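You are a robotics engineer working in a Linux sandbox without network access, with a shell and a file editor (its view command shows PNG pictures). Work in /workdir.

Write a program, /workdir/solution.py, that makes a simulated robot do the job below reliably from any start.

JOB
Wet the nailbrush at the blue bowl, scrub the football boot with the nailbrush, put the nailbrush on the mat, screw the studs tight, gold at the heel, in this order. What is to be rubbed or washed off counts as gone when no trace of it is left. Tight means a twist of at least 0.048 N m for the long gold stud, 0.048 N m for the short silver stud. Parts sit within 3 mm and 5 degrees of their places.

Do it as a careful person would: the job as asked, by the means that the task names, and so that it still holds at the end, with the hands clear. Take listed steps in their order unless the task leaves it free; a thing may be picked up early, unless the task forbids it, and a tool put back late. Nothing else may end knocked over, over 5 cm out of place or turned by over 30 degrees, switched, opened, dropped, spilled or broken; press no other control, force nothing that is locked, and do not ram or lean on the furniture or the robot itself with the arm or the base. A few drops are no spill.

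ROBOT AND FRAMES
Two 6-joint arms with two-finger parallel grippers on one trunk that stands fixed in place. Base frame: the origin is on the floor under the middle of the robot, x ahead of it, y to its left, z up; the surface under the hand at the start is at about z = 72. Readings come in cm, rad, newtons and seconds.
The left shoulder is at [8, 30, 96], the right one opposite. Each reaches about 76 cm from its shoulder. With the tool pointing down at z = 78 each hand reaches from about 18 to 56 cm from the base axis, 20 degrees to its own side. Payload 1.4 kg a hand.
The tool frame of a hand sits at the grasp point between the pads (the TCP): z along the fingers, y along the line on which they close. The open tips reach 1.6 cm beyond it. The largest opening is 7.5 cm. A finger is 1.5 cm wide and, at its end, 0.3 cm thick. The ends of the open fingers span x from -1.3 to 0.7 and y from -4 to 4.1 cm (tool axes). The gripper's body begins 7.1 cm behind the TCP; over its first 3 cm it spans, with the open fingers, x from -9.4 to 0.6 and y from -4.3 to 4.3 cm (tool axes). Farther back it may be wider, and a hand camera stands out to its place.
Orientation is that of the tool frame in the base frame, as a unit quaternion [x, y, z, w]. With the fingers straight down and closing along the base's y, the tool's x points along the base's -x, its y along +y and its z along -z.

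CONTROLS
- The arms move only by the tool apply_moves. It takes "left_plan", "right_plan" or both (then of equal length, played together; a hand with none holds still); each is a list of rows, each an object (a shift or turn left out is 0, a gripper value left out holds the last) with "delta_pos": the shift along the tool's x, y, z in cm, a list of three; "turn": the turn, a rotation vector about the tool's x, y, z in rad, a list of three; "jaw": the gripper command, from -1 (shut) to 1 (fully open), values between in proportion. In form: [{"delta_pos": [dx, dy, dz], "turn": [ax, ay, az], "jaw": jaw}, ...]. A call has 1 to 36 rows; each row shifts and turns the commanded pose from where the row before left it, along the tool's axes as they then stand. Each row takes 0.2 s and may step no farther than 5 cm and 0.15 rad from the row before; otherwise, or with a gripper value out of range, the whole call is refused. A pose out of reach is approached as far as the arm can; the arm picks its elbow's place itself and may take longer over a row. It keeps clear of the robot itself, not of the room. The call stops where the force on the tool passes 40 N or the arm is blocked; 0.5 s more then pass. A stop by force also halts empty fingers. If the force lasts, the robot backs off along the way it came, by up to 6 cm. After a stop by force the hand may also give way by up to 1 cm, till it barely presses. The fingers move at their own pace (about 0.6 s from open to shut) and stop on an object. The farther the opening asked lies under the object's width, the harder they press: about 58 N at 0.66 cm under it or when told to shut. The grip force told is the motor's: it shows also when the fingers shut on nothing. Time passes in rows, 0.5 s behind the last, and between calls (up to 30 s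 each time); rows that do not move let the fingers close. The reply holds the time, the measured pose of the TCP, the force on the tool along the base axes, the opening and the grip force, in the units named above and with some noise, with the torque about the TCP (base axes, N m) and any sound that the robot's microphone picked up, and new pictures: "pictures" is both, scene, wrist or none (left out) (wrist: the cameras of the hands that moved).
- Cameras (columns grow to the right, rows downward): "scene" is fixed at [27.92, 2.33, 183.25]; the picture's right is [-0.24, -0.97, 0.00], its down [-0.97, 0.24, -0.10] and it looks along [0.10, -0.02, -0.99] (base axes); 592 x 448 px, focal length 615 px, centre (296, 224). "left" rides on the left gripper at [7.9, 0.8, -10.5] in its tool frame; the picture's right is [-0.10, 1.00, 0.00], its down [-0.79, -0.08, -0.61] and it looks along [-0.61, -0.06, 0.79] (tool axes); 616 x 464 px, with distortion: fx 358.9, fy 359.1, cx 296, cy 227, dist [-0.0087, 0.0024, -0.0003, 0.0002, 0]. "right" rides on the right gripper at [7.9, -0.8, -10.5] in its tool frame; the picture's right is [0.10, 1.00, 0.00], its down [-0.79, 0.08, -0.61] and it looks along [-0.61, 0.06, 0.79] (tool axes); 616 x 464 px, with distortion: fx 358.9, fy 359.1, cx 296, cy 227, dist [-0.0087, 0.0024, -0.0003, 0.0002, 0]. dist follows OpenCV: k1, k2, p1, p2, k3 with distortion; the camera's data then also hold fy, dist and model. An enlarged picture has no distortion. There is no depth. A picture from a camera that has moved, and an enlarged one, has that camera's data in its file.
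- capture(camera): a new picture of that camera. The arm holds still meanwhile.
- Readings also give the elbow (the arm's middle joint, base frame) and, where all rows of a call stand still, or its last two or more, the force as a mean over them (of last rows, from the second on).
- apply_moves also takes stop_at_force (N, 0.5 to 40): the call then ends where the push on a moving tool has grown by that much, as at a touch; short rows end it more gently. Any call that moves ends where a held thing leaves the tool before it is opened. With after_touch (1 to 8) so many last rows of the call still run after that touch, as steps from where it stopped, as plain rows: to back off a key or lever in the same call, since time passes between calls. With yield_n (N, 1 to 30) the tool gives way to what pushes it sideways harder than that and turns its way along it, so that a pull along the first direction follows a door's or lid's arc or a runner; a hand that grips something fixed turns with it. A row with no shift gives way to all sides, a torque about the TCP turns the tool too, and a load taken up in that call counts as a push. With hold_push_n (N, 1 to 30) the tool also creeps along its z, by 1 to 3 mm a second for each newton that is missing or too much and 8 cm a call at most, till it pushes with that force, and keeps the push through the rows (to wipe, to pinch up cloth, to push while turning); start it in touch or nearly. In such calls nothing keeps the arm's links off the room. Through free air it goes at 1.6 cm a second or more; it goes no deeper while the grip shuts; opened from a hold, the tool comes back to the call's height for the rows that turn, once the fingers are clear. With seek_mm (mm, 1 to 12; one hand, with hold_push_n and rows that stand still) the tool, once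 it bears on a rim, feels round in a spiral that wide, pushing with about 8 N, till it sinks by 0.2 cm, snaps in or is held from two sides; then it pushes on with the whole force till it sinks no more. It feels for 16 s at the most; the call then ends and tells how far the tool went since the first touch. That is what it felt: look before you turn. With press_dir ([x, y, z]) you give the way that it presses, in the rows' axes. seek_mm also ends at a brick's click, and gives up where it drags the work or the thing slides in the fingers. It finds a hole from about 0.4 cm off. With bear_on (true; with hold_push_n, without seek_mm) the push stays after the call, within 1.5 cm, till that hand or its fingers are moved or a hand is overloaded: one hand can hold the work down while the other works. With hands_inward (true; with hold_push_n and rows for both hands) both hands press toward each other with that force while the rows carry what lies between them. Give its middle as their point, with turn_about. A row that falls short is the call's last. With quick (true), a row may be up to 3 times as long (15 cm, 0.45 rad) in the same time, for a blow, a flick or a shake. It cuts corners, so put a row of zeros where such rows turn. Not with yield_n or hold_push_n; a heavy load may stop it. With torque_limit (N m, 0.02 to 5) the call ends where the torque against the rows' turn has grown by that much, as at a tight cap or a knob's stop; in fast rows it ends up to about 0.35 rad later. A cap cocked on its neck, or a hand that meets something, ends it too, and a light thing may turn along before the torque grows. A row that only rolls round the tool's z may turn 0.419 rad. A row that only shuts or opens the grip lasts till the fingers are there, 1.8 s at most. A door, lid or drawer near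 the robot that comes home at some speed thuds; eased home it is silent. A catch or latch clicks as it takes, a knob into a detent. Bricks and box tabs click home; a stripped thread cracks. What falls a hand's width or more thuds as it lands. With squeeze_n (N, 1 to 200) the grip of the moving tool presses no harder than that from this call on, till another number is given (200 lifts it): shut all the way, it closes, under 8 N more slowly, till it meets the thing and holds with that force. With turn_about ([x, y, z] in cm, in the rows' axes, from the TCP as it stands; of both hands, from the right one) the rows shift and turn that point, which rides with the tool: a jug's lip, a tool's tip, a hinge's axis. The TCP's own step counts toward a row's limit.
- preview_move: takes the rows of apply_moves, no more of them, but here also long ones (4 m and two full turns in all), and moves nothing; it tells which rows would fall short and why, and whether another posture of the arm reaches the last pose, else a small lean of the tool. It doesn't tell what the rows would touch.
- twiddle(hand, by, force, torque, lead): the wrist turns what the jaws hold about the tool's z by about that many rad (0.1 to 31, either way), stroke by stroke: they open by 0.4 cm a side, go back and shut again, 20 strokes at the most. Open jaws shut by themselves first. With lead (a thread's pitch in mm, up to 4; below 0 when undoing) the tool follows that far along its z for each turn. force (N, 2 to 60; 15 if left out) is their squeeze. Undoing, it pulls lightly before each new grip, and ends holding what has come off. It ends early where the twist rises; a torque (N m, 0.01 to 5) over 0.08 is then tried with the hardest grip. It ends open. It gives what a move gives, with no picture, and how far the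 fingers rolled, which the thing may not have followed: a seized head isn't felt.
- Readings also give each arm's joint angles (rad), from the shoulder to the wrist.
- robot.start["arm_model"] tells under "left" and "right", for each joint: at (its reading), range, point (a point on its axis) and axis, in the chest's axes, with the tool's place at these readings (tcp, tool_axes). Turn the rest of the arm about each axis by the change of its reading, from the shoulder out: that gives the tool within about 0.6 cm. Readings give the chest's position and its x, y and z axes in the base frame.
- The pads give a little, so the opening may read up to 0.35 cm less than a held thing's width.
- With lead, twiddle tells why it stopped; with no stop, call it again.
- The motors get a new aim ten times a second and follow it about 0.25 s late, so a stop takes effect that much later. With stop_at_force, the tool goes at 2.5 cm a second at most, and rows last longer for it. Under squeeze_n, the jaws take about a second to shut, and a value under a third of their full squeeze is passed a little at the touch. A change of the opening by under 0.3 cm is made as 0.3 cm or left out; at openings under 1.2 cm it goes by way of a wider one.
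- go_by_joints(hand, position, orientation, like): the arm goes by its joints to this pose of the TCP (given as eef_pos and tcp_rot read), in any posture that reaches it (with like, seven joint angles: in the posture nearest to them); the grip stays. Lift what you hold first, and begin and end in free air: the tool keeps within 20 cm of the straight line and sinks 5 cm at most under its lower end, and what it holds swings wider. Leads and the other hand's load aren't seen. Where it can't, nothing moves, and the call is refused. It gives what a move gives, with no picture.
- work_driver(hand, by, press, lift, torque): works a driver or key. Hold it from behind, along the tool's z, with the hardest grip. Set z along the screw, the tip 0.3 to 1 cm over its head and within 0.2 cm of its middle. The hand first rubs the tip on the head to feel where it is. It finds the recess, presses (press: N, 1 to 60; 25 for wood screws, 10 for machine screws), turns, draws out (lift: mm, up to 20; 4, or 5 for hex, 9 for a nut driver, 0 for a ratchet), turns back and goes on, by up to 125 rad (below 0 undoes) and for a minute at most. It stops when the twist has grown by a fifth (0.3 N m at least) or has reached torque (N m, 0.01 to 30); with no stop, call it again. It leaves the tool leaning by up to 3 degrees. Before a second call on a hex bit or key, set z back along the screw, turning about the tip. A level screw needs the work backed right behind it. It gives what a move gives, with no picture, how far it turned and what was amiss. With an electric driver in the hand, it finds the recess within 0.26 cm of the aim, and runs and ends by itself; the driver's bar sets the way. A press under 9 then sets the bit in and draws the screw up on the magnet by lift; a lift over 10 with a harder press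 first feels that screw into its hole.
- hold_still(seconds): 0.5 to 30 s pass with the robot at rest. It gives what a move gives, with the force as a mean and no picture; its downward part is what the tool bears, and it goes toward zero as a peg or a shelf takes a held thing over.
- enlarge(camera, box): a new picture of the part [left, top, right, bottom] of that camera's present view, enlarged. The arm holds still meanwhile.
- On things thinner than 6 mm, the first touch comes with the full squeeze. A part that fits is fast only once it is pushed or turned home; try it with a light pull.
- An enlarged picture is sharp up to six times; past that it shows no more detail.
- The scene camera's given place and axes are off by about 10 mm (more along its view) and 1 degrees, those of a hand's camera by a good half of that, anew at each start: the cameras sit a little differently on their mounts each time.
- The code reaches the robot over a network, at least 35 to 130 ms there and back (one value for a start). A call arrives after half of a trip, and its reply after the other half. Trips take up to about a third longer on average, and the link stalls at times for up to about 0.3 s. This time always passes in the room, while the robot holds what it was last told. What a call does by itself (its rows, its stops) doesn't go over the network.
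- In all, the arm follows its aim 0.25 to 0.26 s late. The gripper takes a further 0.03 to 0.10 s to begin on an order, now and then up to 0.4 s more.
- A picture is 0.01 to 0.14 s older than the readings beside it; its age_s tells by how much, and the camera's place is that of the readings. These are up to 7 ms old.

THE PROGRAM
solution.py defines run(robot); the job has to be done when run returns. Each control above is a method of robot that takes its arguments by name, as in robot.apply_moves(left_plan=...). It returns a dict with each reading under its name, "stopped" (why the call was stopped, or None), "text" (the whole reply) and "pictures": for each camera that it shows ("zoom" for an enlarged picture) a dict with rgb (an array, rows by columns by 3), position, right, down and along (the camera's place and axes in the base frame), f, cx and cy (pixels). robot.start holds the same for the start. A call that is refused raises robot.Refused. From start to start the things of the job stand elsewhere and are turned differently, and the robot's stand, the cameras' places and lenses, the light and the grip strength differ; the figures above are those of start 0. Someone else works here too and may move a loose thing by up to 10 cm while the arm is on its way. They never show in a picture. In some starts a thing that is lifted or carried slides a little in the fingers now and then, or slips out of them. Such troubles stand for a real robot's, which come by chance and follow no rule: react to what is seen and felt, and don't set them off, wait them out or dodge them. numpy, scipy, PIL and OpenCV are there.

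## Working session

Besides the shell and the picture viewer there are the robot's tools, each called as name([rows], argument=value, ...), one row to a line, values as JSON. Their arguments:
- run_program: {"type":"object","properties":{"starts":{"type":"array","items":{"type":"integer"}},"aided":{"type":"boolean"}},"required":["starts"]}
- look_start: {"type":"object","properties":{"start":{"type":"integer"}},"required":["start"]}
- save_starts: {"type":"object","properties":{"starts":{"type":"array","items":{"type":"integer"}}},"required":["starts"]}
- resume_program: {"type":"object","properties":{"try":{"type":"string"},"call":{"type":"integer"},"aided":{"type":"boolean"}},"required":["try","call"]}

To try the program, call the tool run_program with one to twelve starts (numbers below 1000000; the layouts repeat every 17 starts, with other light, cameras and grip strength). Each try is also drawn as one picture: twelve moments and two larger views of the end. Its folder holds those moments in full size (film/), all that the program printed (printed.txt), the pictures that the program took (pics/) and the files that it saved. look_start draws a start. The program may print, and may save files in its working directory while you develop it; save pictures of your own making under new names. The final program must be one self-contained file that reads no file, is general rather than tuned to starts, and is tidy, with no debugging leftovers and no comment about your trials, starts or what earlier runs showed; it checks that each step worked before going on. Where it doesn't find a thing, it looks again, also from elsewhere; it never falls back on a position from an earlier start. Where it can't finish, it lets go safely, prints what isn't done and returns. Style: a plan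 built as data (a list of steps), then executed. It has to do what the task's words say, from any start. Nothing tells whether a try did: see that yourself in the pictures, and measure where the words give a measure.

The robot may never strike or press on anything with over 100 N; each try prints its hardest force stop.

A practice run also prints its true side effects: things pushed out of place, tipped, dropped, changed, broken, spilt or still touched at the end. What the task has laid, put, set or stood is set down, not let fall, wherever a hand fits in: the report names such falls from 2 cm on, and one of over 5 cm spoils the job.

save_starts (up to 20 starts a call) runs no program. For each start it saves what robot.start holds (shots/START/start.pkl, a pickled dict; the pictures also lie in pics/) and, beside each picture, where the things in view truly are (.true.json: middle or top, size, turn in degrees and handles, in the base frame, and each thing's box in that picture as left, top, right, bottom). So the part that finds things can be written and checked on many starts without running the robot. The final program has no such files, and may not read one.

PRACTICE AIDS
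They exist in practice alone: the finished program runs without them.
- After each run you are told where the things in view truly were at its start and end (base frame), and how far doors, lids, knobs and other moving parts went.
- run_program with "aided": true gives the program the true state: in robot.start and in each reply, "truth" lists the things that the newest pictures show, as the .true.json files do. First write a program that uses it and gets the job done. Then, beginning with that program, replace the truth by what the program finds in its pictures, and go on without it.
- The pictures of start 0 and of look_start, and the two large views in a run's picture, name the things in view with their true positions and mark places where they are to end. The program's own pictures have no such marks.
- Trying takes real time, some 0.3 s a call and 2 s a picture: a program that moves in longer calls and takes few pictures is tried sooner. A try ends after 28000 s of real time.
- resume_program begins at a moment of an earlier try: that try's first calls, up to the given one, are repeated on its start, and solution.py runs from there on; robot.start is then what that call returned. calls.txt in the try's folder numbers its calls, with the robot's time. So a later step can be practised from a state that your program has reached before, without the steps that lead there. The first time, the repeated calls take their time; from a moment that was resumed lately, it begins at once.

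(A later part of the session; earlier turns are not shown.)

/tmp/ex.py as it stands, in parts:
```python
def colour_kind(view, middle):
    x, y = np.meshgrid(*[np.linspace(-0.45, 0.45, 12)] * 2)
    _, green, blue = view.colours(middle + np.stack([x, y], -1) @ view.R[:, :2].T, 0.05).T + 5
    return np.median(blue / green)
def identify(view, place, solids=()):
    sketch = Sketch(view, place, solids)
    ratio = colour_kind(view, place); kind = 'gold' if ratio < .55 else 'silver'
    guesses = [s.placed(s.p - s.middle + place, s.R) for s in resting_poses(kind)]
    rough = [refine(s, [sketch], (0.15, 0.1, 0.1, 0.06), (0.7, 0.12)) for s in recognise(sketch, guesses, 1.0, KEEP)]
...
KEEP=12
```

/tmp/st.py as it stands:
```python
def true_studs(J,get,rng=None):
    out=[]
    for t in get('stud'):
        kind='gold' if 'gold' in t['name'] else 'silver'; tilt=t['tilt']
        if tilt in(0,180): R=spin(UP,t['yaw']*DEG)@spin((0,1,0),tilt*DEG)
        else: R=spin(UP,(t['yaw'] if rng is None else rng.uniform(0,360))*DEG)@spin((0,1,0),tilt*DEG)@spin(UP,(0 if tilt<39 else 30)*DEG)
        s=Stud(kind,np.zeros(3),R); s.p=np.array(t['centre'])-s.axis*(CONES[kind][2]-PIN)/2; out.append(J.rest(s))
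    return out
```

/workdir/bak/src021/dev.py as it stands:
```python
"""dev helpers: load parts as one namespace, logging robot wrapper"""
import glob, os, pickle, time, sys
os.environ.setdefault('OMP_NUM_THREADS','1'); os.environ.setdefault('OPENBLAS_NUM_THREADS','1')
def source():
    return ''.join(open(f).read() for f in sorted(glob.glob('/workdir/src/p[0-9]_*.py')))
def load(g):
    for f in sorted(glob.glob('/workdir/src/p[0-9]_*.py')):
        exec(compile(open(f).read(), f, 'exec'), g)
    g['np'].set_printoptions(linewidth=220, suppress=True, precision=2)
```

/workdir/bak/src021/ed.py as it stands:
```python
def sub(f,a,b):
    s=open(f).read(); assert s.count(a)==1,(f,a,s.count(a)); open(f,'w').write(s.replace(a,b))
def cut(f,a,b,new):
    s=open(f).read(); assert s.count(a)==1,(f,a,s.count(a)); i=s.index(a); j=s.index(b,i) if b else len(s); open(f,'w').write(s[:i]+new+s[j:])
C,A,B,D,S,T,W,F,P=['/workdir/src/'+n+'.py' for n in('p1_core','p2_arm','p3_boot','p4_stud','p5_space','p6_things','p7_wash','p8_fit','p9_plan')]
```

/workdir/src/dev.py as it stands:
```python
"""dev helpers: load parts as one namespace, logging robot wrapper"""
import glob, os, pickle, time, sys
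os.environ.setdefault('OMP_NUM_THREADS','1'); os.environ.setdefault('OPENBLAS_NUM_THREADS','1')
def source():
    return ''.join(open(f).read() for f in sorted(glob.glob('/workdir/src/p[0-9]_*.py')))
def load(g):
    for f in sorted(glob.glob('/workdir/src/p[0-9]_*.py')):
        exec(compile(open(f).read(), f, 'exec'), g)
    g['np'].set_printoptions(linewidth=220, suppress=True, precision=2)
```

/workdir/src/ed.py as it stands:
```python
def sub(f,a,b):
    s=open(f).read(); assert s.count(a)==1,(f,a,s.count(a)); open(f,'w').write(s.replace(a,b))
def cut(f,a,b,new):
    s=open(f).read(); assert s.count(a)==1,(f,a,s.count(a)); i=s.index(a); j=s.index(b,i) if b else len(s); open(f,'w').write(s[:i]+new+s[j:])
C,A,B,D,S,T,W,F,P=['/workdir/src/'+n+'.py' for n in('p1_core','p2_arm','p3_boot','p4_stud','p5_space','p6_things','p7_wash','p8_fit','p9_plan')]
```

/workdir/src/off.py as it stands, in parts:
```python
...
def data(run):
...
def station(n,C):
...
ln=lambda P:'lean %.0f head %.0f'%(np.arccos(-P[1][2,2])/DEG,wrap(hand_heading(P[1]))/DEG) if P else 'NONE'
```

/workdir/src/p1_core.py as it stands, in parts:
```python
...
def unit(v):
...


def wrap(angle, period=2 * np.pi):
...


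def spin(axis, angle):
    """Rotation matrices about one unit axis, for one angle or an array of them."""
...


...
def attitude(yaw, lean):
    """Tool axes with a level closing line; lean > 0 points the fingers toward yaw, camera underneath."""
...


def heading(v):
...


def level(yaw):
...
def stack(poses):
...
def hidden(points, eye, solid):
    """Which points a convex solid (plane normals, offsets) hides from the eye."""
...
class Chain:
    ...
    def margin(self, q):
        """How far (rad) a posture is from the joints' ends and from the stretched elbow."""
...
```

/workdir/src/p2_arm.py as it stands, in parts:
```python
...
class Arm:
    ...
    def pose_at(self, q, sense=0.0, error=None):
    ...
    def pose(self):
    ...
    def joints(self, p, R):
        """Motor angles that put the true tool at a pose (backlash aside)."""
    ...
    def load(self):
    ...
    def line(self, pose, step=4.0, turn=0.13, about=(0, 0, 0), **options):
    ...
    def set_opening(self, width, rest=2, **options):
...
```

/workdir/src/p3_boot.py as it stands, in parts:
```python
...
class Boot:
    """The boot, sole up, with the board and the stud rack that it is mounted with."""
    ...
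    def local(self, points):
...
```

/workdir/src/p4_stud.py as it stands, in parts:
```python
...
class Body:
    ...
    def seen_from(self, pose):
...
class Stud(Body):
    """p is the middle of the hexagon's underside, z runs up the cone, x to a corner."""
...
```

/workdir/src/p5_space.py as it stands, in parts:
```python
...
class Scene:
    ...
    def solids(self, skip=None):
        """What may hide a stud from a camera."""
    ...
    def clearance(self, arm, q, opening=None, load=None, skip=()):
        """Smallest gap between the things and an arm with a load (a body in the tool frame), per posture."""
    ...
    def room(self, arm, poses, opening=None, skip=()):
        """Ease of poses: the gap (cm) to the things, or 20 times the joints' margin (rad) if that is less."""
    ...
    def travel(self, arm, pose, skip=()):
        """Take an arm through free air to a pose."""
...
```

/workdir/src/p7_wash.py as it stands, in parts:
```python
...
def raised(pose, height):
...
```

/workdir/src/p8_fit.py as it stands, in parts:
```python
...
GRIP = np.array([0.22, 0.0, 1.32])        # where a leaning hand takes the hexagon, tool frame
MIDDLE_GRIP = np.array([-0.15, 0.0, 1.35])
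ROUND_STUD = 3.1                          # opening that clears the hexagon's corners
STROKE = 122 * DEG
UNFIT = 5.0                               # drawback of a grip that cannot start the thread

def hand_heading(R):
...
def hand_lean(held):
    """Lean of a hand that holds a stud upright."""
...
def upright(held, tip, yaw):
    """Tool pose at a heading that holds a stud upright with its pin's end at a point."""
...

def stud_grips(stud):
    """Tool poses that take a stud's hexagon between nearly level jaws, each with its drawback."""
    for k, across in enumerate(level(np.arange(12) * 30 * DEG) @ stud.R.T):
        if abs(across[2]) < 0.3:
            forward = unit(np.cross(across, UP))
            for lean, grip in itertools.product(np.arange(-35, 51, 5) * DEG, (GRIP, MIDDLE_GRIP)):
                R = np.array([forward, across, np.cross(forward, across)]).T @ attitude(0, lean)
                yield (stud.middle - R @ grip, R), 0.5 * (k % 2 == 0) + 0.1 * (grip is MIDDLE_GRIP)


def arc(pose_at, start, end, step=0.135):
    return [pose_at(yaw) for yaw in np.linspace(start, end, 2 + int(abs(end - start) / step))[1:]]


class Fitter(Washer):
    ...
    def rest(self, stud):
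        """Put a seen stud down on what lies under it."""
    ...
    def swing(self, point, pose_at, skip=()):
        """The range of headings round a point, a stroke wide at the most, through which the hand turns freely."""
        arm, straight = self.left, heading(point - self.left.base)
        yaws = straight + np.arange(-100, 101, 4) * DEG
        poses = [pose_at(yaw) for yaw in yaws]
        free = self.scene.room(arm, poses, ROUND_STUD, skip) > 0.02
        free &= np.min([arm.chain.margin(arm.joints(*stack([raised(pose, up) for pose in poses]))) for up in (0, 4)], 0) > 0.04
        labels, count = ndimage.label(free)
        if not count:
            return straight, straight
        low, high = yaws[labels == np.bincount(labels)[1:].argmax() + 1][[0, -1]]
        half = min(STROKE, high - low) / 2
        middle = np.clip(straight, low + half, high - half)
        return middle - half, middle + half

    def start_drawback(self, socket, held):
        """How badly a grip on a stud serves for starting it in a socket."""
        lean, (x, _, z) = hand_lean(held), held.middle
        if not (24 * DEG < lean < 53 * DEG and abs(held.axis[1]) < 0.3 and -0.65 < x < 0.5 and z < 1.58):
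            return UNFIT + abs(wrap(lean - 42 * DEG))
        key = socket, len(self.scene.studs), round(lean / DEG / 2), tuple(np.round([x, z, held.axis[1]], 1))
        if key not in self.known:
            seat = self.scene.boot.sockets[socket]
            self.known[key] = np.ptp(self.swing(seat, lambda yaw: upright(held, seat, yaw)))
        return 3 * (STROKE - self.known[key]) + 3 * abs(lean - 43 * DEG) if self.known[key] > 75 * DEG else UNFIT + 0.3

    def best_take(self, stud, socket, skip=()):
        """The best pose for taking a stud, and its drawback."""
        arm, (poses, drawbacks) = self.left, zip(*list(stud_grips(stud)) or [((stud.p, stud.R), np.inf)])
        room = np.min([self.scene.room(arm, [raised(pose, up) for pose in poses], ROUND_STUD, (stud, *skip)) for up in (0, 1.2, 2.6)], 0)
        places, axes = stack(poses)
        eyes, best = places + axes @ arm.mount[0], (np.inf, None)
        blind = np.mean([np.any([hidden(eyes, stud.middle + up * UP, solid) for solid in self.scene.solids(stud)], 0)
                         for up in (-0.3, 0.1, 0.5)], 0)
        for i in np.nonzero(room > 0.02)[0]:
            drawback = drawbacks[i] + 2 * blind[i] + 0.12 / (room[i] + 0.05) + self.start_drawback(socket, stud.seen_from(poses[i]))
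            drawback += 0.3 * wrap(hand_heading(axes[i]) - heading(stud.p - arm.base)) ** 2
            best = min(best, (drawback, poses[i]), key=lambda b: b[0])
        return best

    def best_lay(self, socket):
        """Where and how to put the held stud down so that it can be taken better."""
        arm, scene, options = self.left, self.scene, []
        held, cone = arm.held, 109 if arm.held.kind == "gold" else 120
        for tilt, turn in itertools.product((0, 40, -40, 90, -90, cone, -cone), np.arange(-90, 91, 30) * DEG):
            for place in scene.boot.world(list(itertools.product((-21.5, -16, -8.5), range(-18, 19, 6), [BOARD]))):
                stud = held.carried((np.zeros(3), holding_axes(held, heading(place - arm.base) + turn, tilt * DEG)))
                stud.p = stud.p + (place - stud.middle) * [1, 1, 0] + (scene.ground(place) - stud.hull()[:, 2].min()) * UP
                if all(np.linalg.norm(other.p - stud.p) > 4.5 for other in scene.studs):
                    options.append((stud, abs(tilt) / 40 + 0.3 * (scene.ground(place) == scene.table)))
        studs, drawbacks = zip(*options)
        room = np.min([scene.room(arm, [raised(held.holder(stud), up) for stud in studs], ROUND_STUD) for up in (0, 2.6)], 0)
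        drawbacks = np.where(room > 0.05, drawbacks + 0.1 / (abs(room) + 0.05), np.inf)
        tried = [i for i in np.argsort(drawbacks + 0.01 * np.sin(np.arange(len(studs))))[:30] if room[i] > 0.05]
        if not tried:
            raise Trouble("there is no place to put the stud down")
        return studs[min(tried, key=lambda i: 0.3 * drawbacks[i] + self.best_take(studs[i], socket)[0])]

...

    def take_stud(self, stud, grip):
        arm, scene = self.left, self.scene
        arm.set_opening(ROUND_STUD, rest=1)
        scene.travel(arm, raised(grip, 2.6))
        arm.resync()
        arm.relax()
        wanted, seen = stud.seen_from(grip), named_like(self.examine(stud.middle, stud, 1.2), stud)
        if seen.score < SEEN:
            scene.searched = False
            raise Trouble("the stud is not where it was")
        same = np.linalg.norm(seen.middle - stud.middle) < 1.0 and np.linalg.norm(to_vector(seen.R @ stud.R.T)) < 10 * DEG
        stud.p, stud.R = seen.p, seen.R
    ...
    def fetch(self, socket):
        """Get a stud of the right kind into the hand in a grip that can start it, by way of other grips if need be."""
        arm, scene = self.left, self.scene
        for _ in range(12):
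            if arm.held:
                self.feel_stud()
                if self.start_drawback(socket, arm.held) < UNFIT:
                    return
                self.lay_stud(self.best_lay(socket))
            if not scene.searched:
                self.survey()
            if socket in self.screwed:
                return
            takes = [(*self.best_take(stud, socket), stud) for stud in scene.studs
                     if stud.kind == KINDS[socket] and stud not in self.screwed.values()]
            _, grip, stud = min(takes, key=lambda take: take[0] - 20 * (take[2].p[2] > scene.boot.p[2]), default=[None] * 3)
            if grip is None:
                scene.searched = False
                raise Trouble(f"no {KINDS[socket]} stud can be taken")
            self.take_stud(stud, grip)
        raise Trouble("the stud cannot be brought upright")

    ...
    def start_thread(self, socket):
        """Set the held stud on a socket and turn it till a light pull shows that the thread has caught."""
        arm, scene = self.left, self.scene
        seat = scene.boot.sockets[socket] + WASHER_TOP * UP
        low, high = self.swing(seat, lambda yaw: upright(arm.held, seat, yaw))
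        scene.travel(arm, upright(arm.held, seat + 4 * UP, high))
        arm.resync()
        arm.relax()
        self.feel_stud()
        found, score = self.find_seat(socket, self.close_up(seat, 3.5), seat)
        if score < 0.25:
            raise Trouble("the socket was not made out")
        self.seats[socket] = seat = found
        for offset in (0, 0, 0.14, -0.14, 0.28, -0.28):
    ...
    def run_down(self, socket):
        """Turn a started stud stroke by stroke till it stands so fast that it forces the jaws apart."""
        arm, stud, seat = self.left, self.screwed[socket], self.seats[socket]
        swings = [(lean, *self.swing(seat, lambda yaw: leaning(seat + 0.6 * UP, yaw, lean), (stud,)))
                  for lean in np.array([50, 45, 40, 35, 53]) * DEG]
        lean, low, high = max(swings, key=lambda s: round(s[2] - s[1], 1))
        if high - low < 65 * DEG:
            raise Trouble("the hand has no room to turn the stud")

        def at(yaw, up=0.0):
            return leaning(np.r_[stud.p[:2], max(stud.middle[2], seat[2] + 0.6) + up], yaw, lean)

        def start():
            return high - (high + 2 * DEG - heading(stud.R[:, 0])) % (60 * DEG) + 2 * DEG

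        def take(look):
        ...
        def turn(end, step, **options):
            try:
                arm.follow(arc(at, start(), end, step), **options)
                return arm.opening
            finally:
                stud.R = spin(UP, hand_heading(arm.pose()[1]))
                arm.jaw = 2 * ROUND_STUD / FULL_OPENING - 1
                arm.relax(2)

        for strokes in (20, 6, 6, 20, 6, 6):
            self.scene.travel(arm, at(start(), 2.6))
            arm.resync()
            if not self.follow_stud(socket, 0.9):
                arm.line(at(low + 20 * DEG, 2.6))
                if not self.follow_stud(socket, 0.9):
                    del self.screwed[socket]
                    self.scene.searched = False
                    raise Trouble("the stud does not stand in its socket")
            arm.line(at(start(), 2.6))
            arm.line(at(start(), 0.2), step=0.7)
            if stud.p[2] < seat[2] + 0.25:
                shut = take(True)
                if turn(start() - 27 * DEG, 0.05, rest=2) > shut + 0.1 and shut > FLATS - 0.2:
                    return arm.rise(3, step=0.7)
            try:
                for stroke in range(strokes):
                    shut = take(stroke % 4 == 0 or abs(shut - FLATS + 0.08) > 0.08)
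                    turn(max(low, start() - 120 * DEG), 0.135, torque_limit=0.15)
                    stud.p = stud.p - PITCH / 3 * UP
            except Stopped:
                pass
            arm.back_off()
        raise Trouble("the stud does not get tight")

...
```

```bash
cd /workdir; cat > /tmp/e.py <<'E'
exec(open('/workdir/src/ed.py').read())
cut(F,"        poses = [pose_at(yaw) for yaw in yaws]\n","        labels, count","        free = self.scene.room(arm, [pose_at(yaw) for yaw in yaws], ROUND_STUD, skip) > 0.02\n")
sub(F,"straight + np.arange(-100, 101, 4) * DEG","straight + np.arange(-99, 100, 3) * DEG")
sub(F,"self.known[key] > 75 * DEG","self.known[key] > 64 * DEG")
sub(F,"24 * DEG < lean < 53 * DEG","24 * DEG < lean < 54 * DEG")
sub(F,"if high - low < 65 * DEG:","if high - low < 62 * DEG:")
sub(F,"    def start_drawback(",'''    def above(self, pose, height):
        """A pose higher up, and drawn back as far as the arm's reach asks."""
        arm = self.left
        poses = [(pose[0] + height * (UP - back * level(hand_heading(pose[1]))), pose[1]) for back in (0, 0.3, 0.6, 1.0)]
        return poses[np.minimum(arm.chain.margin(arm.joints(*stack(poses))), 0.04).argmax()]

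    def start_drawback(''')
sub(F,"scene.travel(arm, upright(arm.held, seat + 4 * UP, high))","scene.travel(arm, self.above(upright(arm.held, seat, high), 4))")
sub(F,"self.scene.travel(arm, at(start(), 2.6))","self.scene.travel(arm, self.above(at(start()), 2.6))")
sub(F,"arm.line(at(low + 20 * DEG, 2.6))","arm.line(self.above(at(low + 10 * DEG), 2.6))")
sub(F,"            arm.line(at(start(), 2.6))\n","            arm.line(self.above(at(start()), 2.6))\n")
sub(F,"for strokes in (20, 6, 6, 20, 6, 6):","for turns in (6.5, 2, 2, 6.5, 2, 2):")
sub(F,"for stroke in range(strokes):","for stroke in range(round(turns * 360 / (60 * (np.degrees(high - low) // 60)))):")
sub(F,'''                    turn(max(low, start() - 120 * DEG), 0.135, torque_limit=0.15)
                    stud.p = stud.p - PITCH / 3 * UP
''','''                    stud.p = stud.p - PITCH * (start() - low) / (2 * np.pi) * UP
                    turn(low, 0.135, torque_limit=0.15)
''')
E
python3 /tmp/e.py; cat > /tmp/a.py <<'E'
exec(open('/workdir/src/off.py').read()); exec(open('/tmp/st.py').read())
rng=np.random.default_rng(int(sys.argv[1])) if len(sys.argv)>1 else None
for n in range(17):
    J,get=station(n,Fitter); sc=J.scene; sc.searched=True; sc.studs=true_studs(J,get,rng); L=J.left; s=''; t0=time.time()
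    for k in (4,5,2,3,0,1):
        s+=' |'
        for it in range(6):
            takes=[(*J.best_take(x,k),x) for x in sc.studs if x.kind==KINDS[k] and x not in J.screwed.values()]
            c,g,x=min(takes,key=lambda t:t[0])
            if g is None: s+=' NONE'; break
            sc.studs.remove(x); L.held=x.seen_from(g); s+=' t%.0f>%.0f'%(x.tilt/DEG,hand_lean(L.held)/DEG)
            if J.start_drawback(k,L.held)<UNFIT:
                s+='(%.1f)'%c; y=Stud(x.kind,sc.boot.sockets[k],np.eye(3)); sc.studs.append(y); J.screwed[k]=y; L.held=None; break
            try: sc.studs.append(J.best_lay(k))
            except Trouble: s+=' NOLAY'; break
            L.held=None
    print(n,s,'%.0fs'%(time.time()-t0))
E
python3 /tmp/a.py
```

```text
0  | t0>45(0.4) | t0>45(0.5) | t0>50(0.9) | t0>40(1.0) | t0>45(0.4) | t90>80 t40>45(0.8) 5s
1  | t0>45(0.3) | t0>45(0.3) | t0>50(0.7) | t0>45(0.7) | t0>35(0.6) | t0>35(0.8) 4s
2  | t0>50(1.0) | t0>45(0.3) | t0>50(0.7) | t0>45(0.7) | t0>45(0.3) | t0>50(0.6) 4s
3  | t0>45(0.6) | t0>50(2.9) | NONE | NONE | t0>45(0.5) | t109>89 t40>45(0.8) 4s
4  | t0>50(1.4) | t0>45(0.6) | t0>50(1.5) | t90>55 t0>45(0.3) | t0>45(0.3) | t0>45(0.4) 10s
5  | t0>45(0.3) | t0>45(0.6) | t37>8 t0>45(0.3) | NONE | t0>45(0.9) | t0>40(0.9) 10s
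6  | t0>45(0.5) | t0>40(0.5) | t0>40(1.3) | t120>85 t40>45(0.8) | t0>45(0.3) | NONE 4s
7  | t0>45(0.3) | t0>40(1.0) | t180>165 t120>95 t40>45(0.3) | NONE | t0>45(0.5) | t0>45(1.2) 8s
8  | t0>40(0.4) | t0>40(0.8) | t0>5 t0>45(0.3) | t0>10 t0>45(0.3) | t0>45(0.3) | t0>45(0.5) 19s
9  | t0>50(2.0) | t0>45(0.5) | t0>50(1.6) | NONE | t0>45(0.4) | t0>45(0.4) 3s
10  | t0>50(2.9) | t0>50(1.0) | t0>50(2.4) | t90>60 t40>45(0.8) | t0>45(0.6) | t90>55 t0>45(0.3) 10s
11  | t0>45(0.3) | t0>45(0.3) | t0>45(0.8) | NONE | t0>45(0.4) | t109>109 t90>55 t0>45(0.3) 11s
12  | t0>45(0.4) | t0>45(0.4) | t0>40(0.4) | t180>165 t120>90 t40>45(0.4) | t0>45(0.4) | t0>45(0.5) 7s
13  | t0>50(1.3) | t0>45(0.3) | t0>50(1.0) | t0>45(0.4) | t0>45(0.3) | t90>80 t40>45(0.8) 5s
14  | t0>45(0.4) | t0>40(0.4) | t0>45(0.4) | t0>40(0.7) | t36>41(1.6) | t90>65 t40>45(0.8) 5s
15  | t0>45(0.6) | t0>45(0.9) | t0>35(0.9) | t36>32(2.3) | t0>45(0.6) | t109>79 t40>45(0.8) 5s
16  | t0>40(0.5) | t0>40(0.7) | t0>45(0.9) | t0>10 t0>45(0.3) | t0>45(1.2) | NONE 11s
```

```bash
cd /workdir; cat > /tmp/mk.py <<'E'
exec(open('/workdir/src/off.py').read()); exec(open('/tmp/ex.py').read())
out={}
for n in (34,37,38,39,40,41,44,45,46,47,48,49):
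    best={}
    for d in data('/workdir/runs/022_start%d'%n):
        if d['tag']!='zoom' or d['truth']['tilt']==0: continue
        boot=Boot(*d['boot']); v=d['view']; t=d['truth']
        s,sk,ratio=identify(v,d['P']); key=tuple(t['centre'])
        if abs(s.tilt/DEG-t['tilt'])<8 and s.score>best.get(key,(0,))[0]: best[key]=(s.score,boot.R.T@s.R)
    for k,(sc,R) in best.items(): out[n%17,k]=R; print(n%17,k,'tilt %.0f dir %.0f'%(np.arccos(R[2,2])/DEG,heading(R[:,2])/DEG),[t['yaw'] for t in pickle.load(open('/workdir/layouts.pkl','rb'))[n%17] if tuple(t.get('centre',()))==k])
pickle.dump(out,open('/workdir/studR.pkl','wb'))
E
python3 /tmp/mk.py
```

```text
0 (28.1, 5.3, 72.8) tilt 89 dir 99 [9.0]
3 (39.5, 19.3, 73.9) tilt 37 dir -1 [62.0]
3 (35.4, 2.2, 73.8) tilt 40 dir -170 [48.0]
3 (33.5, 24.5, 73.8) tilt 109 dir 164 [-76.0]
4 (37.1, 38.7, 72.8) tilt 90 dir 34 [124.0]
5 (36.3, 29.4, 73.9) tilt 37 dir 74 [139.0]
5 (40.3, 20.3, 73.7) tilt 90 dir -11 [79.0]
6 (35.0, 19.6, 72.8) tilt 89 dir -170 [99.0]
6 (34.8, 6.8, 72.9) tilt 120 dir -170 [-121.0]
7 (28.8, 34.4, 73.0) tilt 178 dir -93 [55.0]
10 (39.4, 16.0, 72.8) tilt 89 dir 152 [-117.0]
10 (37.4, 30.5, 72.8) tilt 89 dir -64 [27.0]
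11 (29.7, 18.5, 72.9) tilt 109 dir -173 [67.0]
11 (39.7, 11.8, 73.8) tilt 44 dir 17 [56.0]
12 (33.7, 15.8, 73.0) tilt 177 dir -24 [-149.0]
13 (39.4, 30.0, 72.8) tilt 89 dir -132 [-42.0]
14 (33.5, 11.3, 72.8) tilt 90 dir 136 [46.0]
14 (40.8, 29.4, 74.0) tilt 35 dir 112 [-104.0]
15 (28.9, 21.8, 73.8) tilt 109 dir 166 [-104.0]
15 (31.6, 3.7, 73.9) tilt 35 dir -91 [-28.0]
```

```bash
cd /workdir; cat > /tmp/st.py <<'E'
KR=pickle.load(open('/workdir/studR.pkl','rb'))
def true_studs(J,get,n,sign=1):
    out=[]
    for t in get('stud'):
        kind='gold' if 'gold' in t['name'] else 'silver'; tilt=t['tilt']
        if tilt in(0,180): R=spin(UP,t['yaw']*DEG)@spin((0,1,0),tilt*DEG)
        elif (n,tuple(t['centre'])) in KR: R=KR[n,tuple(t['centre'])]
        else: R=spin(UP,(t['yaw']+90*sign)*DEG)@spin((0,1,0),tilt*DEG)@spin(UP,30*DEG); print('guess',n,t['centre'],tilt,t['yaw'])
        s=Stud(kind,np.zeros(3),R); s.p=np.array(t['centre'])-s.axis*(CONES[kind][2]-PIN)/2; out.append(J.rest(s))
    return out
E
cp /tmp/st.py src/st_off.py; cat > /tmp/a.py <<'E'
exec(open('/workdir/src/off.py').read()); exec(open('/tmp/st.py').read())
for n in range(17):
    J,get=station(n,Fitter); sc=J.scene; sc.searched=True; S=true_studs(J,get,n); L=J.left
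    for x in S:
        sc.studs=[x]; c,g=J.best_take(x,5)
        if g is None or c>2 and x.tilt<.1:
            P=[p for p,_ in stud_grips(x)]; q=L.joints(*stack(P)); m=L.chain.margin(q); ok=m>.02
            cl=sc.clearance(L,q[ok],ROUND_STUD,skip=(x,)) if ok.any() else [0]; i=np.argmax(cl)
            print(n,x.kind,sc.boot.local(x.middle),'tilt %.0f dir %.0f'%(x.tilt/DEG,heading(x.axis)/DEG),'radial %.0f'%(heading(x.p-L.base)/DEG),'cost %.1f'%c,ln(g),'reach',ok.sum(),'of',len(P),'best clear %.2f'%max(cl),ln([p for p,o in zip(P,ok) if o][i]) if ok.any() else '')
E
python3 /tmp/a.py
```

```text
3 silver [ -1.6  -15.2  -12.58] tilt 0 dir 0 radial -36 cost 2.9 lean 50 head 44 reach 136 of 432 best clear 0.32 lean 25 head -136
7 silver [-19.1   -8.1  -13.48] tilt 0 dir 0 radial -37 cost inf NONE reach 278 of 432 best clear 0.00 lean 5 head 8
8 silver [-19.5    8.4  -13.48] tilt 0 dir 0 radial -27 cost 6.1 lean 5 head -4 reach 282 of 432 best clear 0.41 lean 5 head -4
8 silver [-19.2  -10.6  -13.48] tilt 0 dir 0 radial -52 cost 6.2 lean 10 head -1 reach 258 of 432 best clear 0.30 lean 10 head -1
guess 9 [44.7, 14.3, 73.7] 90 96.0
11 silver [-10.35   2.79 -12.6 ] tilt 44 dir 17 radial -29 cost inf NONE reach 34 of 72 best clear -0.07 lean 35 head 17
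guess 16 [41.2, 18.3, 73.8] 109 -117.0
16 silver [-19.5   10.2  -13.48] tilt 0 dir 0 radial -2 cost 6.1 lean 10 head -14 reach 279 of 432 best clear 0.21 lean 10 head -14
```

```bash
cd /workdir; cat > /tmp/e.py <<'E'
exec(open('/workdir/src/ed.py').read())
sub(F,"MIDDLE_GRIP = np.array([-0.15, 0.0, 1.35])\n","")
sub(F,"STROKE = 122 * DEG\n",'''# Ways to take a stud, for open and for narrow places: opening, least gap, and grip points with their drawbacks.
TAKES = [(ROUND_STUD, 0.1, [(GRIP, 0.0), ((-0.15, 0, 1.35), 0.1)]),
         (2.55, -0.1, [(GRIP, 0.6), ((-0.15, 0, 1.35), 0.7), ((-0.5, 0, 1.35), 0.9), ((0.3, 0, 1.48), 1.0), ((-0.3, 0, 1.48), 1.1)])]
STROKE = 122 * DEG
''')
cut(F,"def stud_grips(stud):","def arc(",'''def stud_grips(stud, points):
    """Tool poses that take a stud's hexagon between nearly level jaws, each with its drawback."""
    leans = [attitude(0, lean) for lean in np.arange(-35, 51, 5) * DEG]
    for k, across in enumerate(level(np.arange(12) * 30 * DEG) @ stud.R.T):
        if abs(across[2]) < 0.35:
            forward = unit(np.cross(across, UP))
            axes = np.array([forward, across, np.cross(forward, across)]).T
            for R, (point, drawback) in itertools.product(axes @ leans, points):
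                yield (stud.middle - R @ point, R), drawback + 0.5 * (k % 2 == 0)


''')
cut(F,"    def best_take(","    def best_lay(",'''    def best_take(self, stud, socket):
        """The least drawback at which a stud can be taken, and the pose and opening for it."""
        arm, best = self.left, (np.inf, None, None)
        for opening, gap, points in TAKES:
            poses, drawbacks = zip(*stud_grips(stud, points))
            places, axes = stack(poses)
            room, free = np.full(len(poses), np.inf), np.arange(len(poses))
            for up in (0, 1.2, 2.6):
                if len(free):
                    room[free] = np.minimum(room[free], self.scene.room(arm, [raised(poses[i], up) for i in free], opening, (stud,)))
                    free = free[room[free] > gap]
            eyes = places + axes @ arm.mount[0]
            blind = np.mean([np.any([hidden(eyes, stud.middle + up * UP, solid) for solid in self.scene.solids(stud)], 0)
                             for up in (-0.3, 0.1, 0.5)], 0)
            for i in free:
                drawback = drawbacks[i] + 2 * blind[i] + 0.25 / (room[i] + 0.15) + self.start_drawback(socket, stud.seen_from(poses[i]))
                drawback += 0.3 * wrap(hand_heading(axes[i]) - heading(stud.p - arm.base)) ** 2
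                best = min(best, (drawback, poses[i], opening), key=lambda b: b[0])
            if best[0] < 10:
                break
        return best

''')
sub(F,"def take_stud(self, stud, grip):","def take_stud(self, stud, grip, opening):")
sub(F,"        arm.set_opening(ROUND_STUD, rest=1)\n","        arm.set_opening(opening)\n")
sub(F,'''            _, grip, stud = min(takes, key=lambda take: take[0] - 20 * (take[2].p[2] > scene.boot.p[2]), default=[None] * 3)''','''            _, grip, opening, stud = min(takes, key=lambda take: take[0] - 20 * (take[3].p[2] > scene.boot.p[2]), default=[None] * 4)''')
sub(F,"self.take_stud(stud, grip)","self.take_stud(stud, grip, opening)")
E
python3 /tmp/e.py; cat > /tmp/a.py <<'E'
exec(open('/workdir/src/off.py').read()); exec(open('/tmp/st.py').read())
for n,sign in [(n,1) for n in range(17)]+[(9,-1),(16,-1)]:
    J,get=station(n,Fitter); sc=J.scene; sc.searched=True; sc.studs=true_studs(J,get,n,sign); L=J.left; s=''; t0=time.time()
    for k in (4,5,2,3,0,1):
        s+=' |'
        for it in range(6):
            takes=[(*J.best_take(x,k),x) for x in sc.studs if x.kind==KINDS[k] and x not in J.screwed.values()]
            c,g,o,x=min(takes,key=lambda t:t[0])
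            if g is None: s+=' NONE'; break
            sc.studs.remove(x); L.held=x.seen_from(g); s+=' t%.0f>%.0f'%(x.tilt/DEG,hand_lean(L.held)/DEG)+'!'*(o<3)
            if J.start_drawback(k,L.held)<UNFIT:
                s+='(%.1f)'%c; y=Stud(x.kind,sc.boot.sockets[k],np.eye(3)); sc.studs.append(y); J.screwed[k]=y; L.held=None; break
            try: sc.studs.append(J.best_lay(k))
            except Trouble: s+=' NOLAY'; break
            L.held=None
    print(n,s,'%.0fs'%(time.time()-t0))
E
python3 /tmp/a.py | grep -v guess
```

```text
0  | t0>45(0.5) | t0>45(0.7) | t0>45(1.1) | t0>40(1.3) | t0>45(0.5) | t89>-39 t40>45(1.7) 4s
1  | t0>45(0.5) | t0>45(0.5) | t0>50(0.8) | t0>45(0.9) | t0>35(0.8) | t0>35(1.0) 2s
2  | t0>50(1.2) | t0>45(0.5) | t0>50(0.9) | t0>45(0.9) | t0>45(0.5) | t0>50(0.8) 2s
3  | t0>45(0.8) | t37>62 t40>45(0.4) | t40>10 t0>45(0.5) | t0>-20 t0>45(0.5) | t0>45(0.7) | t109>-84 t90>55 t0>45(0.5) 17s
4  | t0>50(1.6) | t0>45(0.8) | t0>50(1.8) | t90>60 t40>45(1.0) | t0>45(0.5) | t0>45(0.5) 3s
5  | t0>45(0.5) | t0>45(0.8) | t37>42(1.0) | t90>125 t90>60 t40>45(1.0) | t0>45(1.1) | t0>40(1.2) 4s
6  | t0>45(0.7) | t0>40(0.7) | t0>40(1.6) | t120>-70 t90>55 t0>45(0.5) | t0>45(0.5) | t89>-49 t40>45(1.7) 9s
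7  | t0>45(0.5) | t0>40(1.2) | t0>30!(3.6) | t180>165 t120>95 t40>45(0.4) | t0>45(0.7) | t0>45(1.4) 7s
8  | t0>40(0.6) | t0>40(1.0) | t0>5 t0>45(0.5) | t0>10 t0>45(0.5) | t0>45(0.5) | t0>45(0.8) 12s
9  | t0>50(2.1) | t0>45(0.6) | t0>50(1.8) | t90>-40 t40>45(1.7) | t0>45(0.6) | t0>45(0.6) 4s
10  | t0>50(3.1) | t0>50(1.2) | t0>50(2.6) | t89>64 t40>45(1.0) | t0>45(0.8) | t89>-39 t40>45(1.7) 6s
11  | t0>45(0.5) | t0>45(0.5) | t0>45(1.0) | t44>70! t40>45(0.4) | t0>45(0.6) | t109>-104 t90>55 t0>45(0.5) 10s
12  | t0>45(0.6) | t0>45(0.6) | t0>40(0.6) | t180>165 t120>90 t40>45(0.5) | t0>45(0.6) | t0>45(0.6) 6s
13  | t0>50(1.5) | t0>45(0.5) | t0>50(1.2) | t0>45(0.5) | t0>45(0.5) | t89>54(3.5) 2s
14  | t0>45(0.6) | t0>45(0.6) | t0>45(0.8) | t0>40(0.9) | t35>45(2.2) | t90>-50 t40>45(1.7) 5s
15  | t35>45(0.7) | t0>45(0.8) | t0>45(1.1) | t0>35(1.1) | t0>45(0.8) | t109>-104 t90>55 t0>45(0.5) 6s
16  | t0>40(0.7) | t0>40(0.9) | t0>45(1.1) | t0>10 t0>45(0.5) | t0>45(1.4) | t109>154 t109>84 t40>45(1.0) 10s
9  | t0>50(2.1) | t0>45(0.6) | t0>50(1.8) | t90>90 t40>45(1.0) | t0>45(0.6) | t0>45(0.6) 4s
16  | t0>40(0.7) | t0>40(0.9) | t0>45(1.1) | t0>10 t0>45(0.5) | t0>45(1.4) | t109>-59 t40>45(1.7) 10s
```

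```bash
cd /workdir; ls; ls src; wc -l src/p*.py; cat solution.py; cat src/exp.py
```

```text
bak
layouts.pkl
pics
runs
sheet.py
shots
solution.py
src
start0
studR.pkl
v
__pycache__
dev.py
ed.py
exp.py
kin0.py
lib0.py
off.py
p1_core.py
p2_arm.py
p3_boot.py
p4_stud.py
p5_space.py
p6_things.py
p7_wash.py
p8_fit.py
st_off.py
   226 src/p1_core.py
   280 src/p2_arm.py
   126 src/p3_boot.py
   260 src/p4_stud.py
   178 src/p5_space.py
   103 src/p6_things.py
   441 src/p7_wash.py
   449 src/p8_fit.py
  2063 total
import sys; sys.path.insert(0,'/workdir/src')
import dev,pickle,time; dev.load(globals()); exec(open('/workdir/src/exp.py').read())
@guard
def run(robot):
    n=startno(); tap(robot); J=Washer(robot); sc=J.scene; L,A=J.left,J.right; spy_travel(J); T=robot.start['truth']
    attempt(J,'find_things')
    attempt(J,'calibrate',L,7); boot=sc.boot; freeze(J); b=near(T,0,'boot')['centre']; off=boot.p-[b[0],b[1],86.4]; log('off',off,boot.yaw/DEG)
    g=np.array([(x,y,BOARD+1) for x in np.arange(-25,1,3.) for y in np.arange(-22,25,3.)]); g=boot.world(g[sole_distance(g[:,0],g[:,1])>2]); used=[]
    all_=pickle.load(open('/workdir/layouts.pkl','rb'))[n%17]; studs=[t for t in all_ if 'stud' in t['name']]
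    P=boot.world(np.array([t['centre'] for t in studs])-[b[0],b[1],86.4]); todo=set(range(6))
    for i in range(6):
        shown=J.visit(L,g,(24,30),used,.75); v=L.look(); TR['t']=studs; stash('survey',v,L,boot=(boot.p,boot.yaw),new=g[shown],P=P); log('survey',len(g),shown.sum(),v.p,'t',TR['clock'])
        for k in np.nonzero(v.shows(P))[0]:
            if k in todo or i<2:
                todo.discard(k); TR['t']=studs[k]; stash('zoom',L.zoom(P[k],7),L,boot=(boot.p,boot.yaw),P=P[k])
        g=g[~shown]
        if not len(g): break
    log('todo',todo,'cpu',time.process_time())
import json
LOG=[]
def truth(robot,arm=None):
    r=robot.capture(camera=arm.side if arm else 'scene'); return r['truth']
def near(T,p,name='stud'):
    c=[t for t in T if name in t['name']]
    return min(c,key=lambda t:np.linalg.norm(np.array(t['centre'])-p)) if c else None
def quick_cal(sc,arm,count=7):
    boot=sc.boot
    p,R=arm.pose(); arm.line((p+[0,0,7],R),rest=0); arm.resync()
    q,eye=sc.lookouts(arm,boot.sockets,(22,27,33,40))
    steep=unit(eye-boot.p)[:,2]; k=steep>min(.5,steep.max()-.15); q,eye=q[k],eye[k]
    for g in spread_out(q,q[np.linalg.norm(q-np.median(q,0),axis=1).argmin()],count):
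        sc.travel(arm,arm.pose_at(g)); v=arm.look()
        arm.brightest=np.maximum(arm.brightest,v.rgb.max(2))
        ok=boot.sight(arm,v)
        if ok: rms=arm.calibrate()
        log('cal',len(q),g,ok,len(arm.sightings[-1][2]) if ok else 0,round(rms,2) if ok else '')
    arm.tips=finger_tips(arm); rms=arm.calibrate()
    e=arm.error;log('calibrated',arm.side,arm.tips is not None,round(rms,2),'off',e[:6]/DEG,'shift',e[6:9],'cam',e[9:12],e[12:15]/DEG,'lash',(BACKLASH+e[16:])/DEG)
def guard(f):
    def run(robot):
        import traceback
        try: f(robot)
        except Exception as e:
            log(traceback.format_exc()); print('EXC',repr(e)[:100])
    return run
def save_state(name,*arms):
    pickle.dump([{k:v for k,v in a.__dict__.items() if k not in('robot','reply','lens','chain')}|{'chain':a.chain.__dict__} for a in arms],open(name,'wb'))

def startno():
    return int(os.getcwd().split('start')[-1])
import os
def gpoint(lean):
    d=np.array([np.sin(lean),0,np.cos(lean)]); f=np.array([-np.cos(lean),0,np.sin(lean)])
    s=np.clip(.2*(1/np.tan(max(lean,.01))-np.tan(lean)),-.35,.7)
    return np.array([.5,0,1.58])-.25*d+s*f
def at(point,yaw,lean,G=None):
    R=attitude(yaw,lean); return point-R@(gpoint(lean) if G is None else G),R
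def say(tag,arm,G=np.zeros(3),ref=np.zeros(3)):
    p,R=arm.pose(); r=arm.reply
    print(tag,'t%.0f'%r['clock'],'at',p+R@G-ref,'yaw %.1f'%(heading(R[:,1])/DEG-90),'open %.2f'%arm.opening,'grip',r[arm.side+'_grip_force'],'F',arm.force,'M',r[arm.side+'_moment'],r['stopped'] or '', ' '.join(l for l in r['text'].split('\n') if 'sound' in l or 'hear' in l))
def tz(robot,arm,point,width,ref):
    import json
    arm.lens.p,arm.lens.R=arm.camera(arm.pose()); size=arm.lens.size
    half=size/2*np.clip(width*arm.lens.scale(point)/size[0],1/6,1.); mid=np.clip(arm.lens.pixels(point),half,size-half)
    r=robot.enlarge(camera=arm.side,box=[float(v) for v in np.r_[mid-half,mid+half]])
    t=near(r.get('truth',[]),point)
    if t: print('   truth',np.array(t['centre'])-ref,t['yaw'],t['tilt'])
    return arm.view(r['pictures']['zoom']),t
_log=open('log.txt','w')
def log(*a):
    print(*a,file=_log,flush=True)
def say(tag,arm,G=np.zeros(3),ref=np.zeros(3)):
    p,R=arm.pose(); r=arm.reply
    log(tag,'t%.0f'%r['clock'],'at',p+R@G-ref,'yaw %.1f'%(heading(R[:,1])/DEG-90),'open %.2f'%arm.opening,'grip',r[arm.side+'_grip_force'],'F',arm.force,'M',r[arm.side+'_moment'],r['stopped'] or '', [l for l in r['text'].split('\n') if not l.startswith(('left','right','chest','clock','stopped'))] or '')
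TR={}
def tz(robot,arm,point,width):
    arm.lens.p,arm.lens.R=arm.camera(arm.pose()); size=arm.lens.size
    half=size/2*np.clip(width*arm.lens.scale(point)/size[0],1/6,1.); mid=np.clip(arm.lens.pixels(point),half,size-half)
    r=robot.enlarge(camera=arm.side,box=[float(v) for v in np.r_[mid-half,mid+half]])
    TR['t']=near(r.get('truth',[]),point)
    return arm.view(r['pictures']['zoom'])
def tt(ref=0):
    t=TR['t']; return 'truth %s %d/%d'%(np.array(t['centre'])-ref,t['yaw'],t['tilt']) if t else ''
NPIC=[0]
def keep(view,*bodies,sk=None):
    from PIL import Image
    im=(255*(view.rgb/255)**.7).astype(np.uint8).copy()
    for b in bodies:
        P,A,L=b.edges(view.p)
        if sk is not None: k=sk.visible(P); P,A=P[k],A[k]
        for a,c in zip(view.pixels(P-.025*A),view.pixels(P+.025*A)): cv2.line(im,tuple((a*16).astype(int)),tuple((c*16).astype(int)),(255,0,255),1,cv2.LINE_AA,4)
    NPIC[0]+=1; Image.fromarray(im).save('fit%03d.jpg'%NPIC[0],quality=85); return NPIC[0]
DATA=[]
def stash(tag,view,arm,**k):
    DATA.append(dict(tag=tag,view={a:b for a,b in view.__dict__.items() if a!='rgb'},png=cv2.imencode('.png',view.rgb)[1],pose=arm.pose(),opening=arm.opening,truth=TR.get('t'),q=arm.q,sense=arm.sense,
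        **{a:(b.__dict__ if isinstance(b,Body) else b) for a,b in k.items()}))
    with open('data.pkl','ab') as f: pickle.dump(DATA.pop(),f)
def spy(robot):
    """log every zoom's truth"""
    real=robot.enlarge
    def enlarge(**k):
        r=real(**k); TR['all']=r.get('truth',[]); return r
    robot.enlarge=enlarge
    g=globals(); w=g['watch']
    def watch(arm,guess,*a,**k):
        s,sk=w(arm,guess,*a,**k); TR['t']=near(TR['all'],s.middle); i=keep(sk.view,s,sk=sk); h=s.seen_from(arm.pose())
        if TR.get('stash'): stash('watch',sk.view,arm,stud=s,guess=guess)
        log('  see',i,s.kind[0],'%.2f'%s.score,'mid',s.middle,'tilt %.1f yaw %.1f'%(s.tilt/DEG,heading(s.R[:,0])/DEG),'in',h.middle,tt()); return s,sk
    g['watch']=watch
def say(tag,arm,G=np.zeros(3),ref=np.zeros(3)):
    p,R=arm.pose(); r=arm.reply
    log(tag,'t%.0f'%r['clock'],'at',p+R@G-ref,'yaw %.1f'%(heading(R[:,1])/DEG-90),'open %.2f'%arm.opening,'grip',r[arm.side+'_grip_force'],'F',arm.force,'M',r[arm.side+'_moment'],r['stopped'] or '', [l for l in r['text'].split('\n') if not l.startswith(('left','right','chest','clock','stopped'))] or '')
STD=('clock','_eef_pos','_tcp_rot','_contact_force','_moment','_opening','_grip_force','_joint angles','_elbow','chest','_mean force','picture','joints allow')
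def tap(robot):
    """log odd reply lines, keep newest truth"""
    for name in ('apply_moves','go_by_joints','capture','enlarge','hold_still'):
        def w(real=getattr(robot,name),name=name,**k):
            r=real(**k); TR['clock']=r.get('clock',TR.get('clock')); TR['n']=TR.get('n',0)+1
            if r.get('truth'): TR['all']=r['truth']
            odd=[l for l in r['text'].split('\n') if l.strip() and not any(s in l.split(':')[0] for s in STD)]
            if name in('apply_moves','go_by_joints') and (odd or r['stopped']): log('    !',TR['n'],name,r['stopped'],' / '.join(odd)[:300])
            return r
        setattr(robot,name,w)
def trace(obj,*names):
    for name in names:
        def w(*a,real=getattr(obj,name),name=name,**k):
            log('t%.0f #%d'%(TR.get('clock') or 0,TR.get('n',0)),name,*[x.side if isinstance(x,Arm) else x for x in a if isinstance(x,(str,Arm,int,float))])
            return real(*a,**k)
        setattr(obj,name,w)
def tru(name,p=0):
    t=near(TR.get('all',[]),p,name); return 'truth %s y%s t%s'%(t.get('centre',t.get('top')),t.get('yaw'),t.get('tilt')) if t else 'truth -'
def spy_large():
    g=globals(); f=g['fit_large']
    def fit_large(guesses,view,*a):
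        guess=guesses[0]; bs=f(guesses,view,*a); b=bs[0]; i=keep(view,b,sk=Sketch(view,b.middle)); br=isinstance(b,Brush)
        log('   fit',i,'brush' if br else 'bowl','%.2f'%b.score,b.p-(1.85*b.axis if br else 2.5*UP),'y%.0f t%.1f'%(heading(b.R[:,0])/DEG,b.tilt/DEG),'moved',b.p-guess.p,tru('brush' if br else 'bowl')); return bs
    g['fit_large']=fit_large
def freeze(J,name='state.pkl'):
    """pickle a station's state for resume_program"""
    import types
    def enc(o):
        if isinstance(o,(Arm,Chain,View,Boot,Body,Scene)): return ('@',type(o).__name__,{k:enc(v) for k,v in o.__dict__.items() if k not in('robot','reply') and not callable(v)})
        if isinstance(o,list): return [enc(x) for x in o]
        return o
    pickle.dump({k:enc(v) for k,v in J.__dict__.items() if k not in('robot','known','debug') and not callable(v)},open(name,'wb')); log('FROZEN',name,'at call',TR.get('n'))
def thaw(robot,name,C):
    def dec(o):
        if isinstance(o,tuple) and len(o)==3 and isinstance(o[0],str) and o[0]=='@':
            K=globals()[o[1]]; x=K.__new__(K); x.__dict__.update({k:dec(v) for k,v in o[2].items()})
            if K is Arm: x.robot=robot; x.reply=robot.start
            return x
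        if isinstance(o,list): return [dec(x) for x in o]
        return o
    J=C.__new__(C); J.__dict__.update({k:dec(v) for k,v in pickle.load(open(name,'rb')).items()}); J.robot=robot; J.known={}; return J

def attempt(J,name,*a,tries=4):
    for i in range(tries):
        try:
            for arm in (J.left,J.right):
                if arm.astray: arm.back_off()
            return getattr(J,name)(*a)
        except Trouble as e:
            import traceback; log('TROUBLE',name,e,[f.name for f in traceback.extract_tb(e.__traceback__) if f.name!='w'][1:])
    raise RuntimeError('gave up '+name)
def spy_travel(J):
    for arm in (J.left,J.right):
        def w(real=arm.resync,arm=arm):
            if not arm.astray and abs(arm.aim-arm.q).max()>.05: log('   RESYNC',arm.side,'aim',arm.aim,'q',arm.q)
            real()
        arm.resync=w
```

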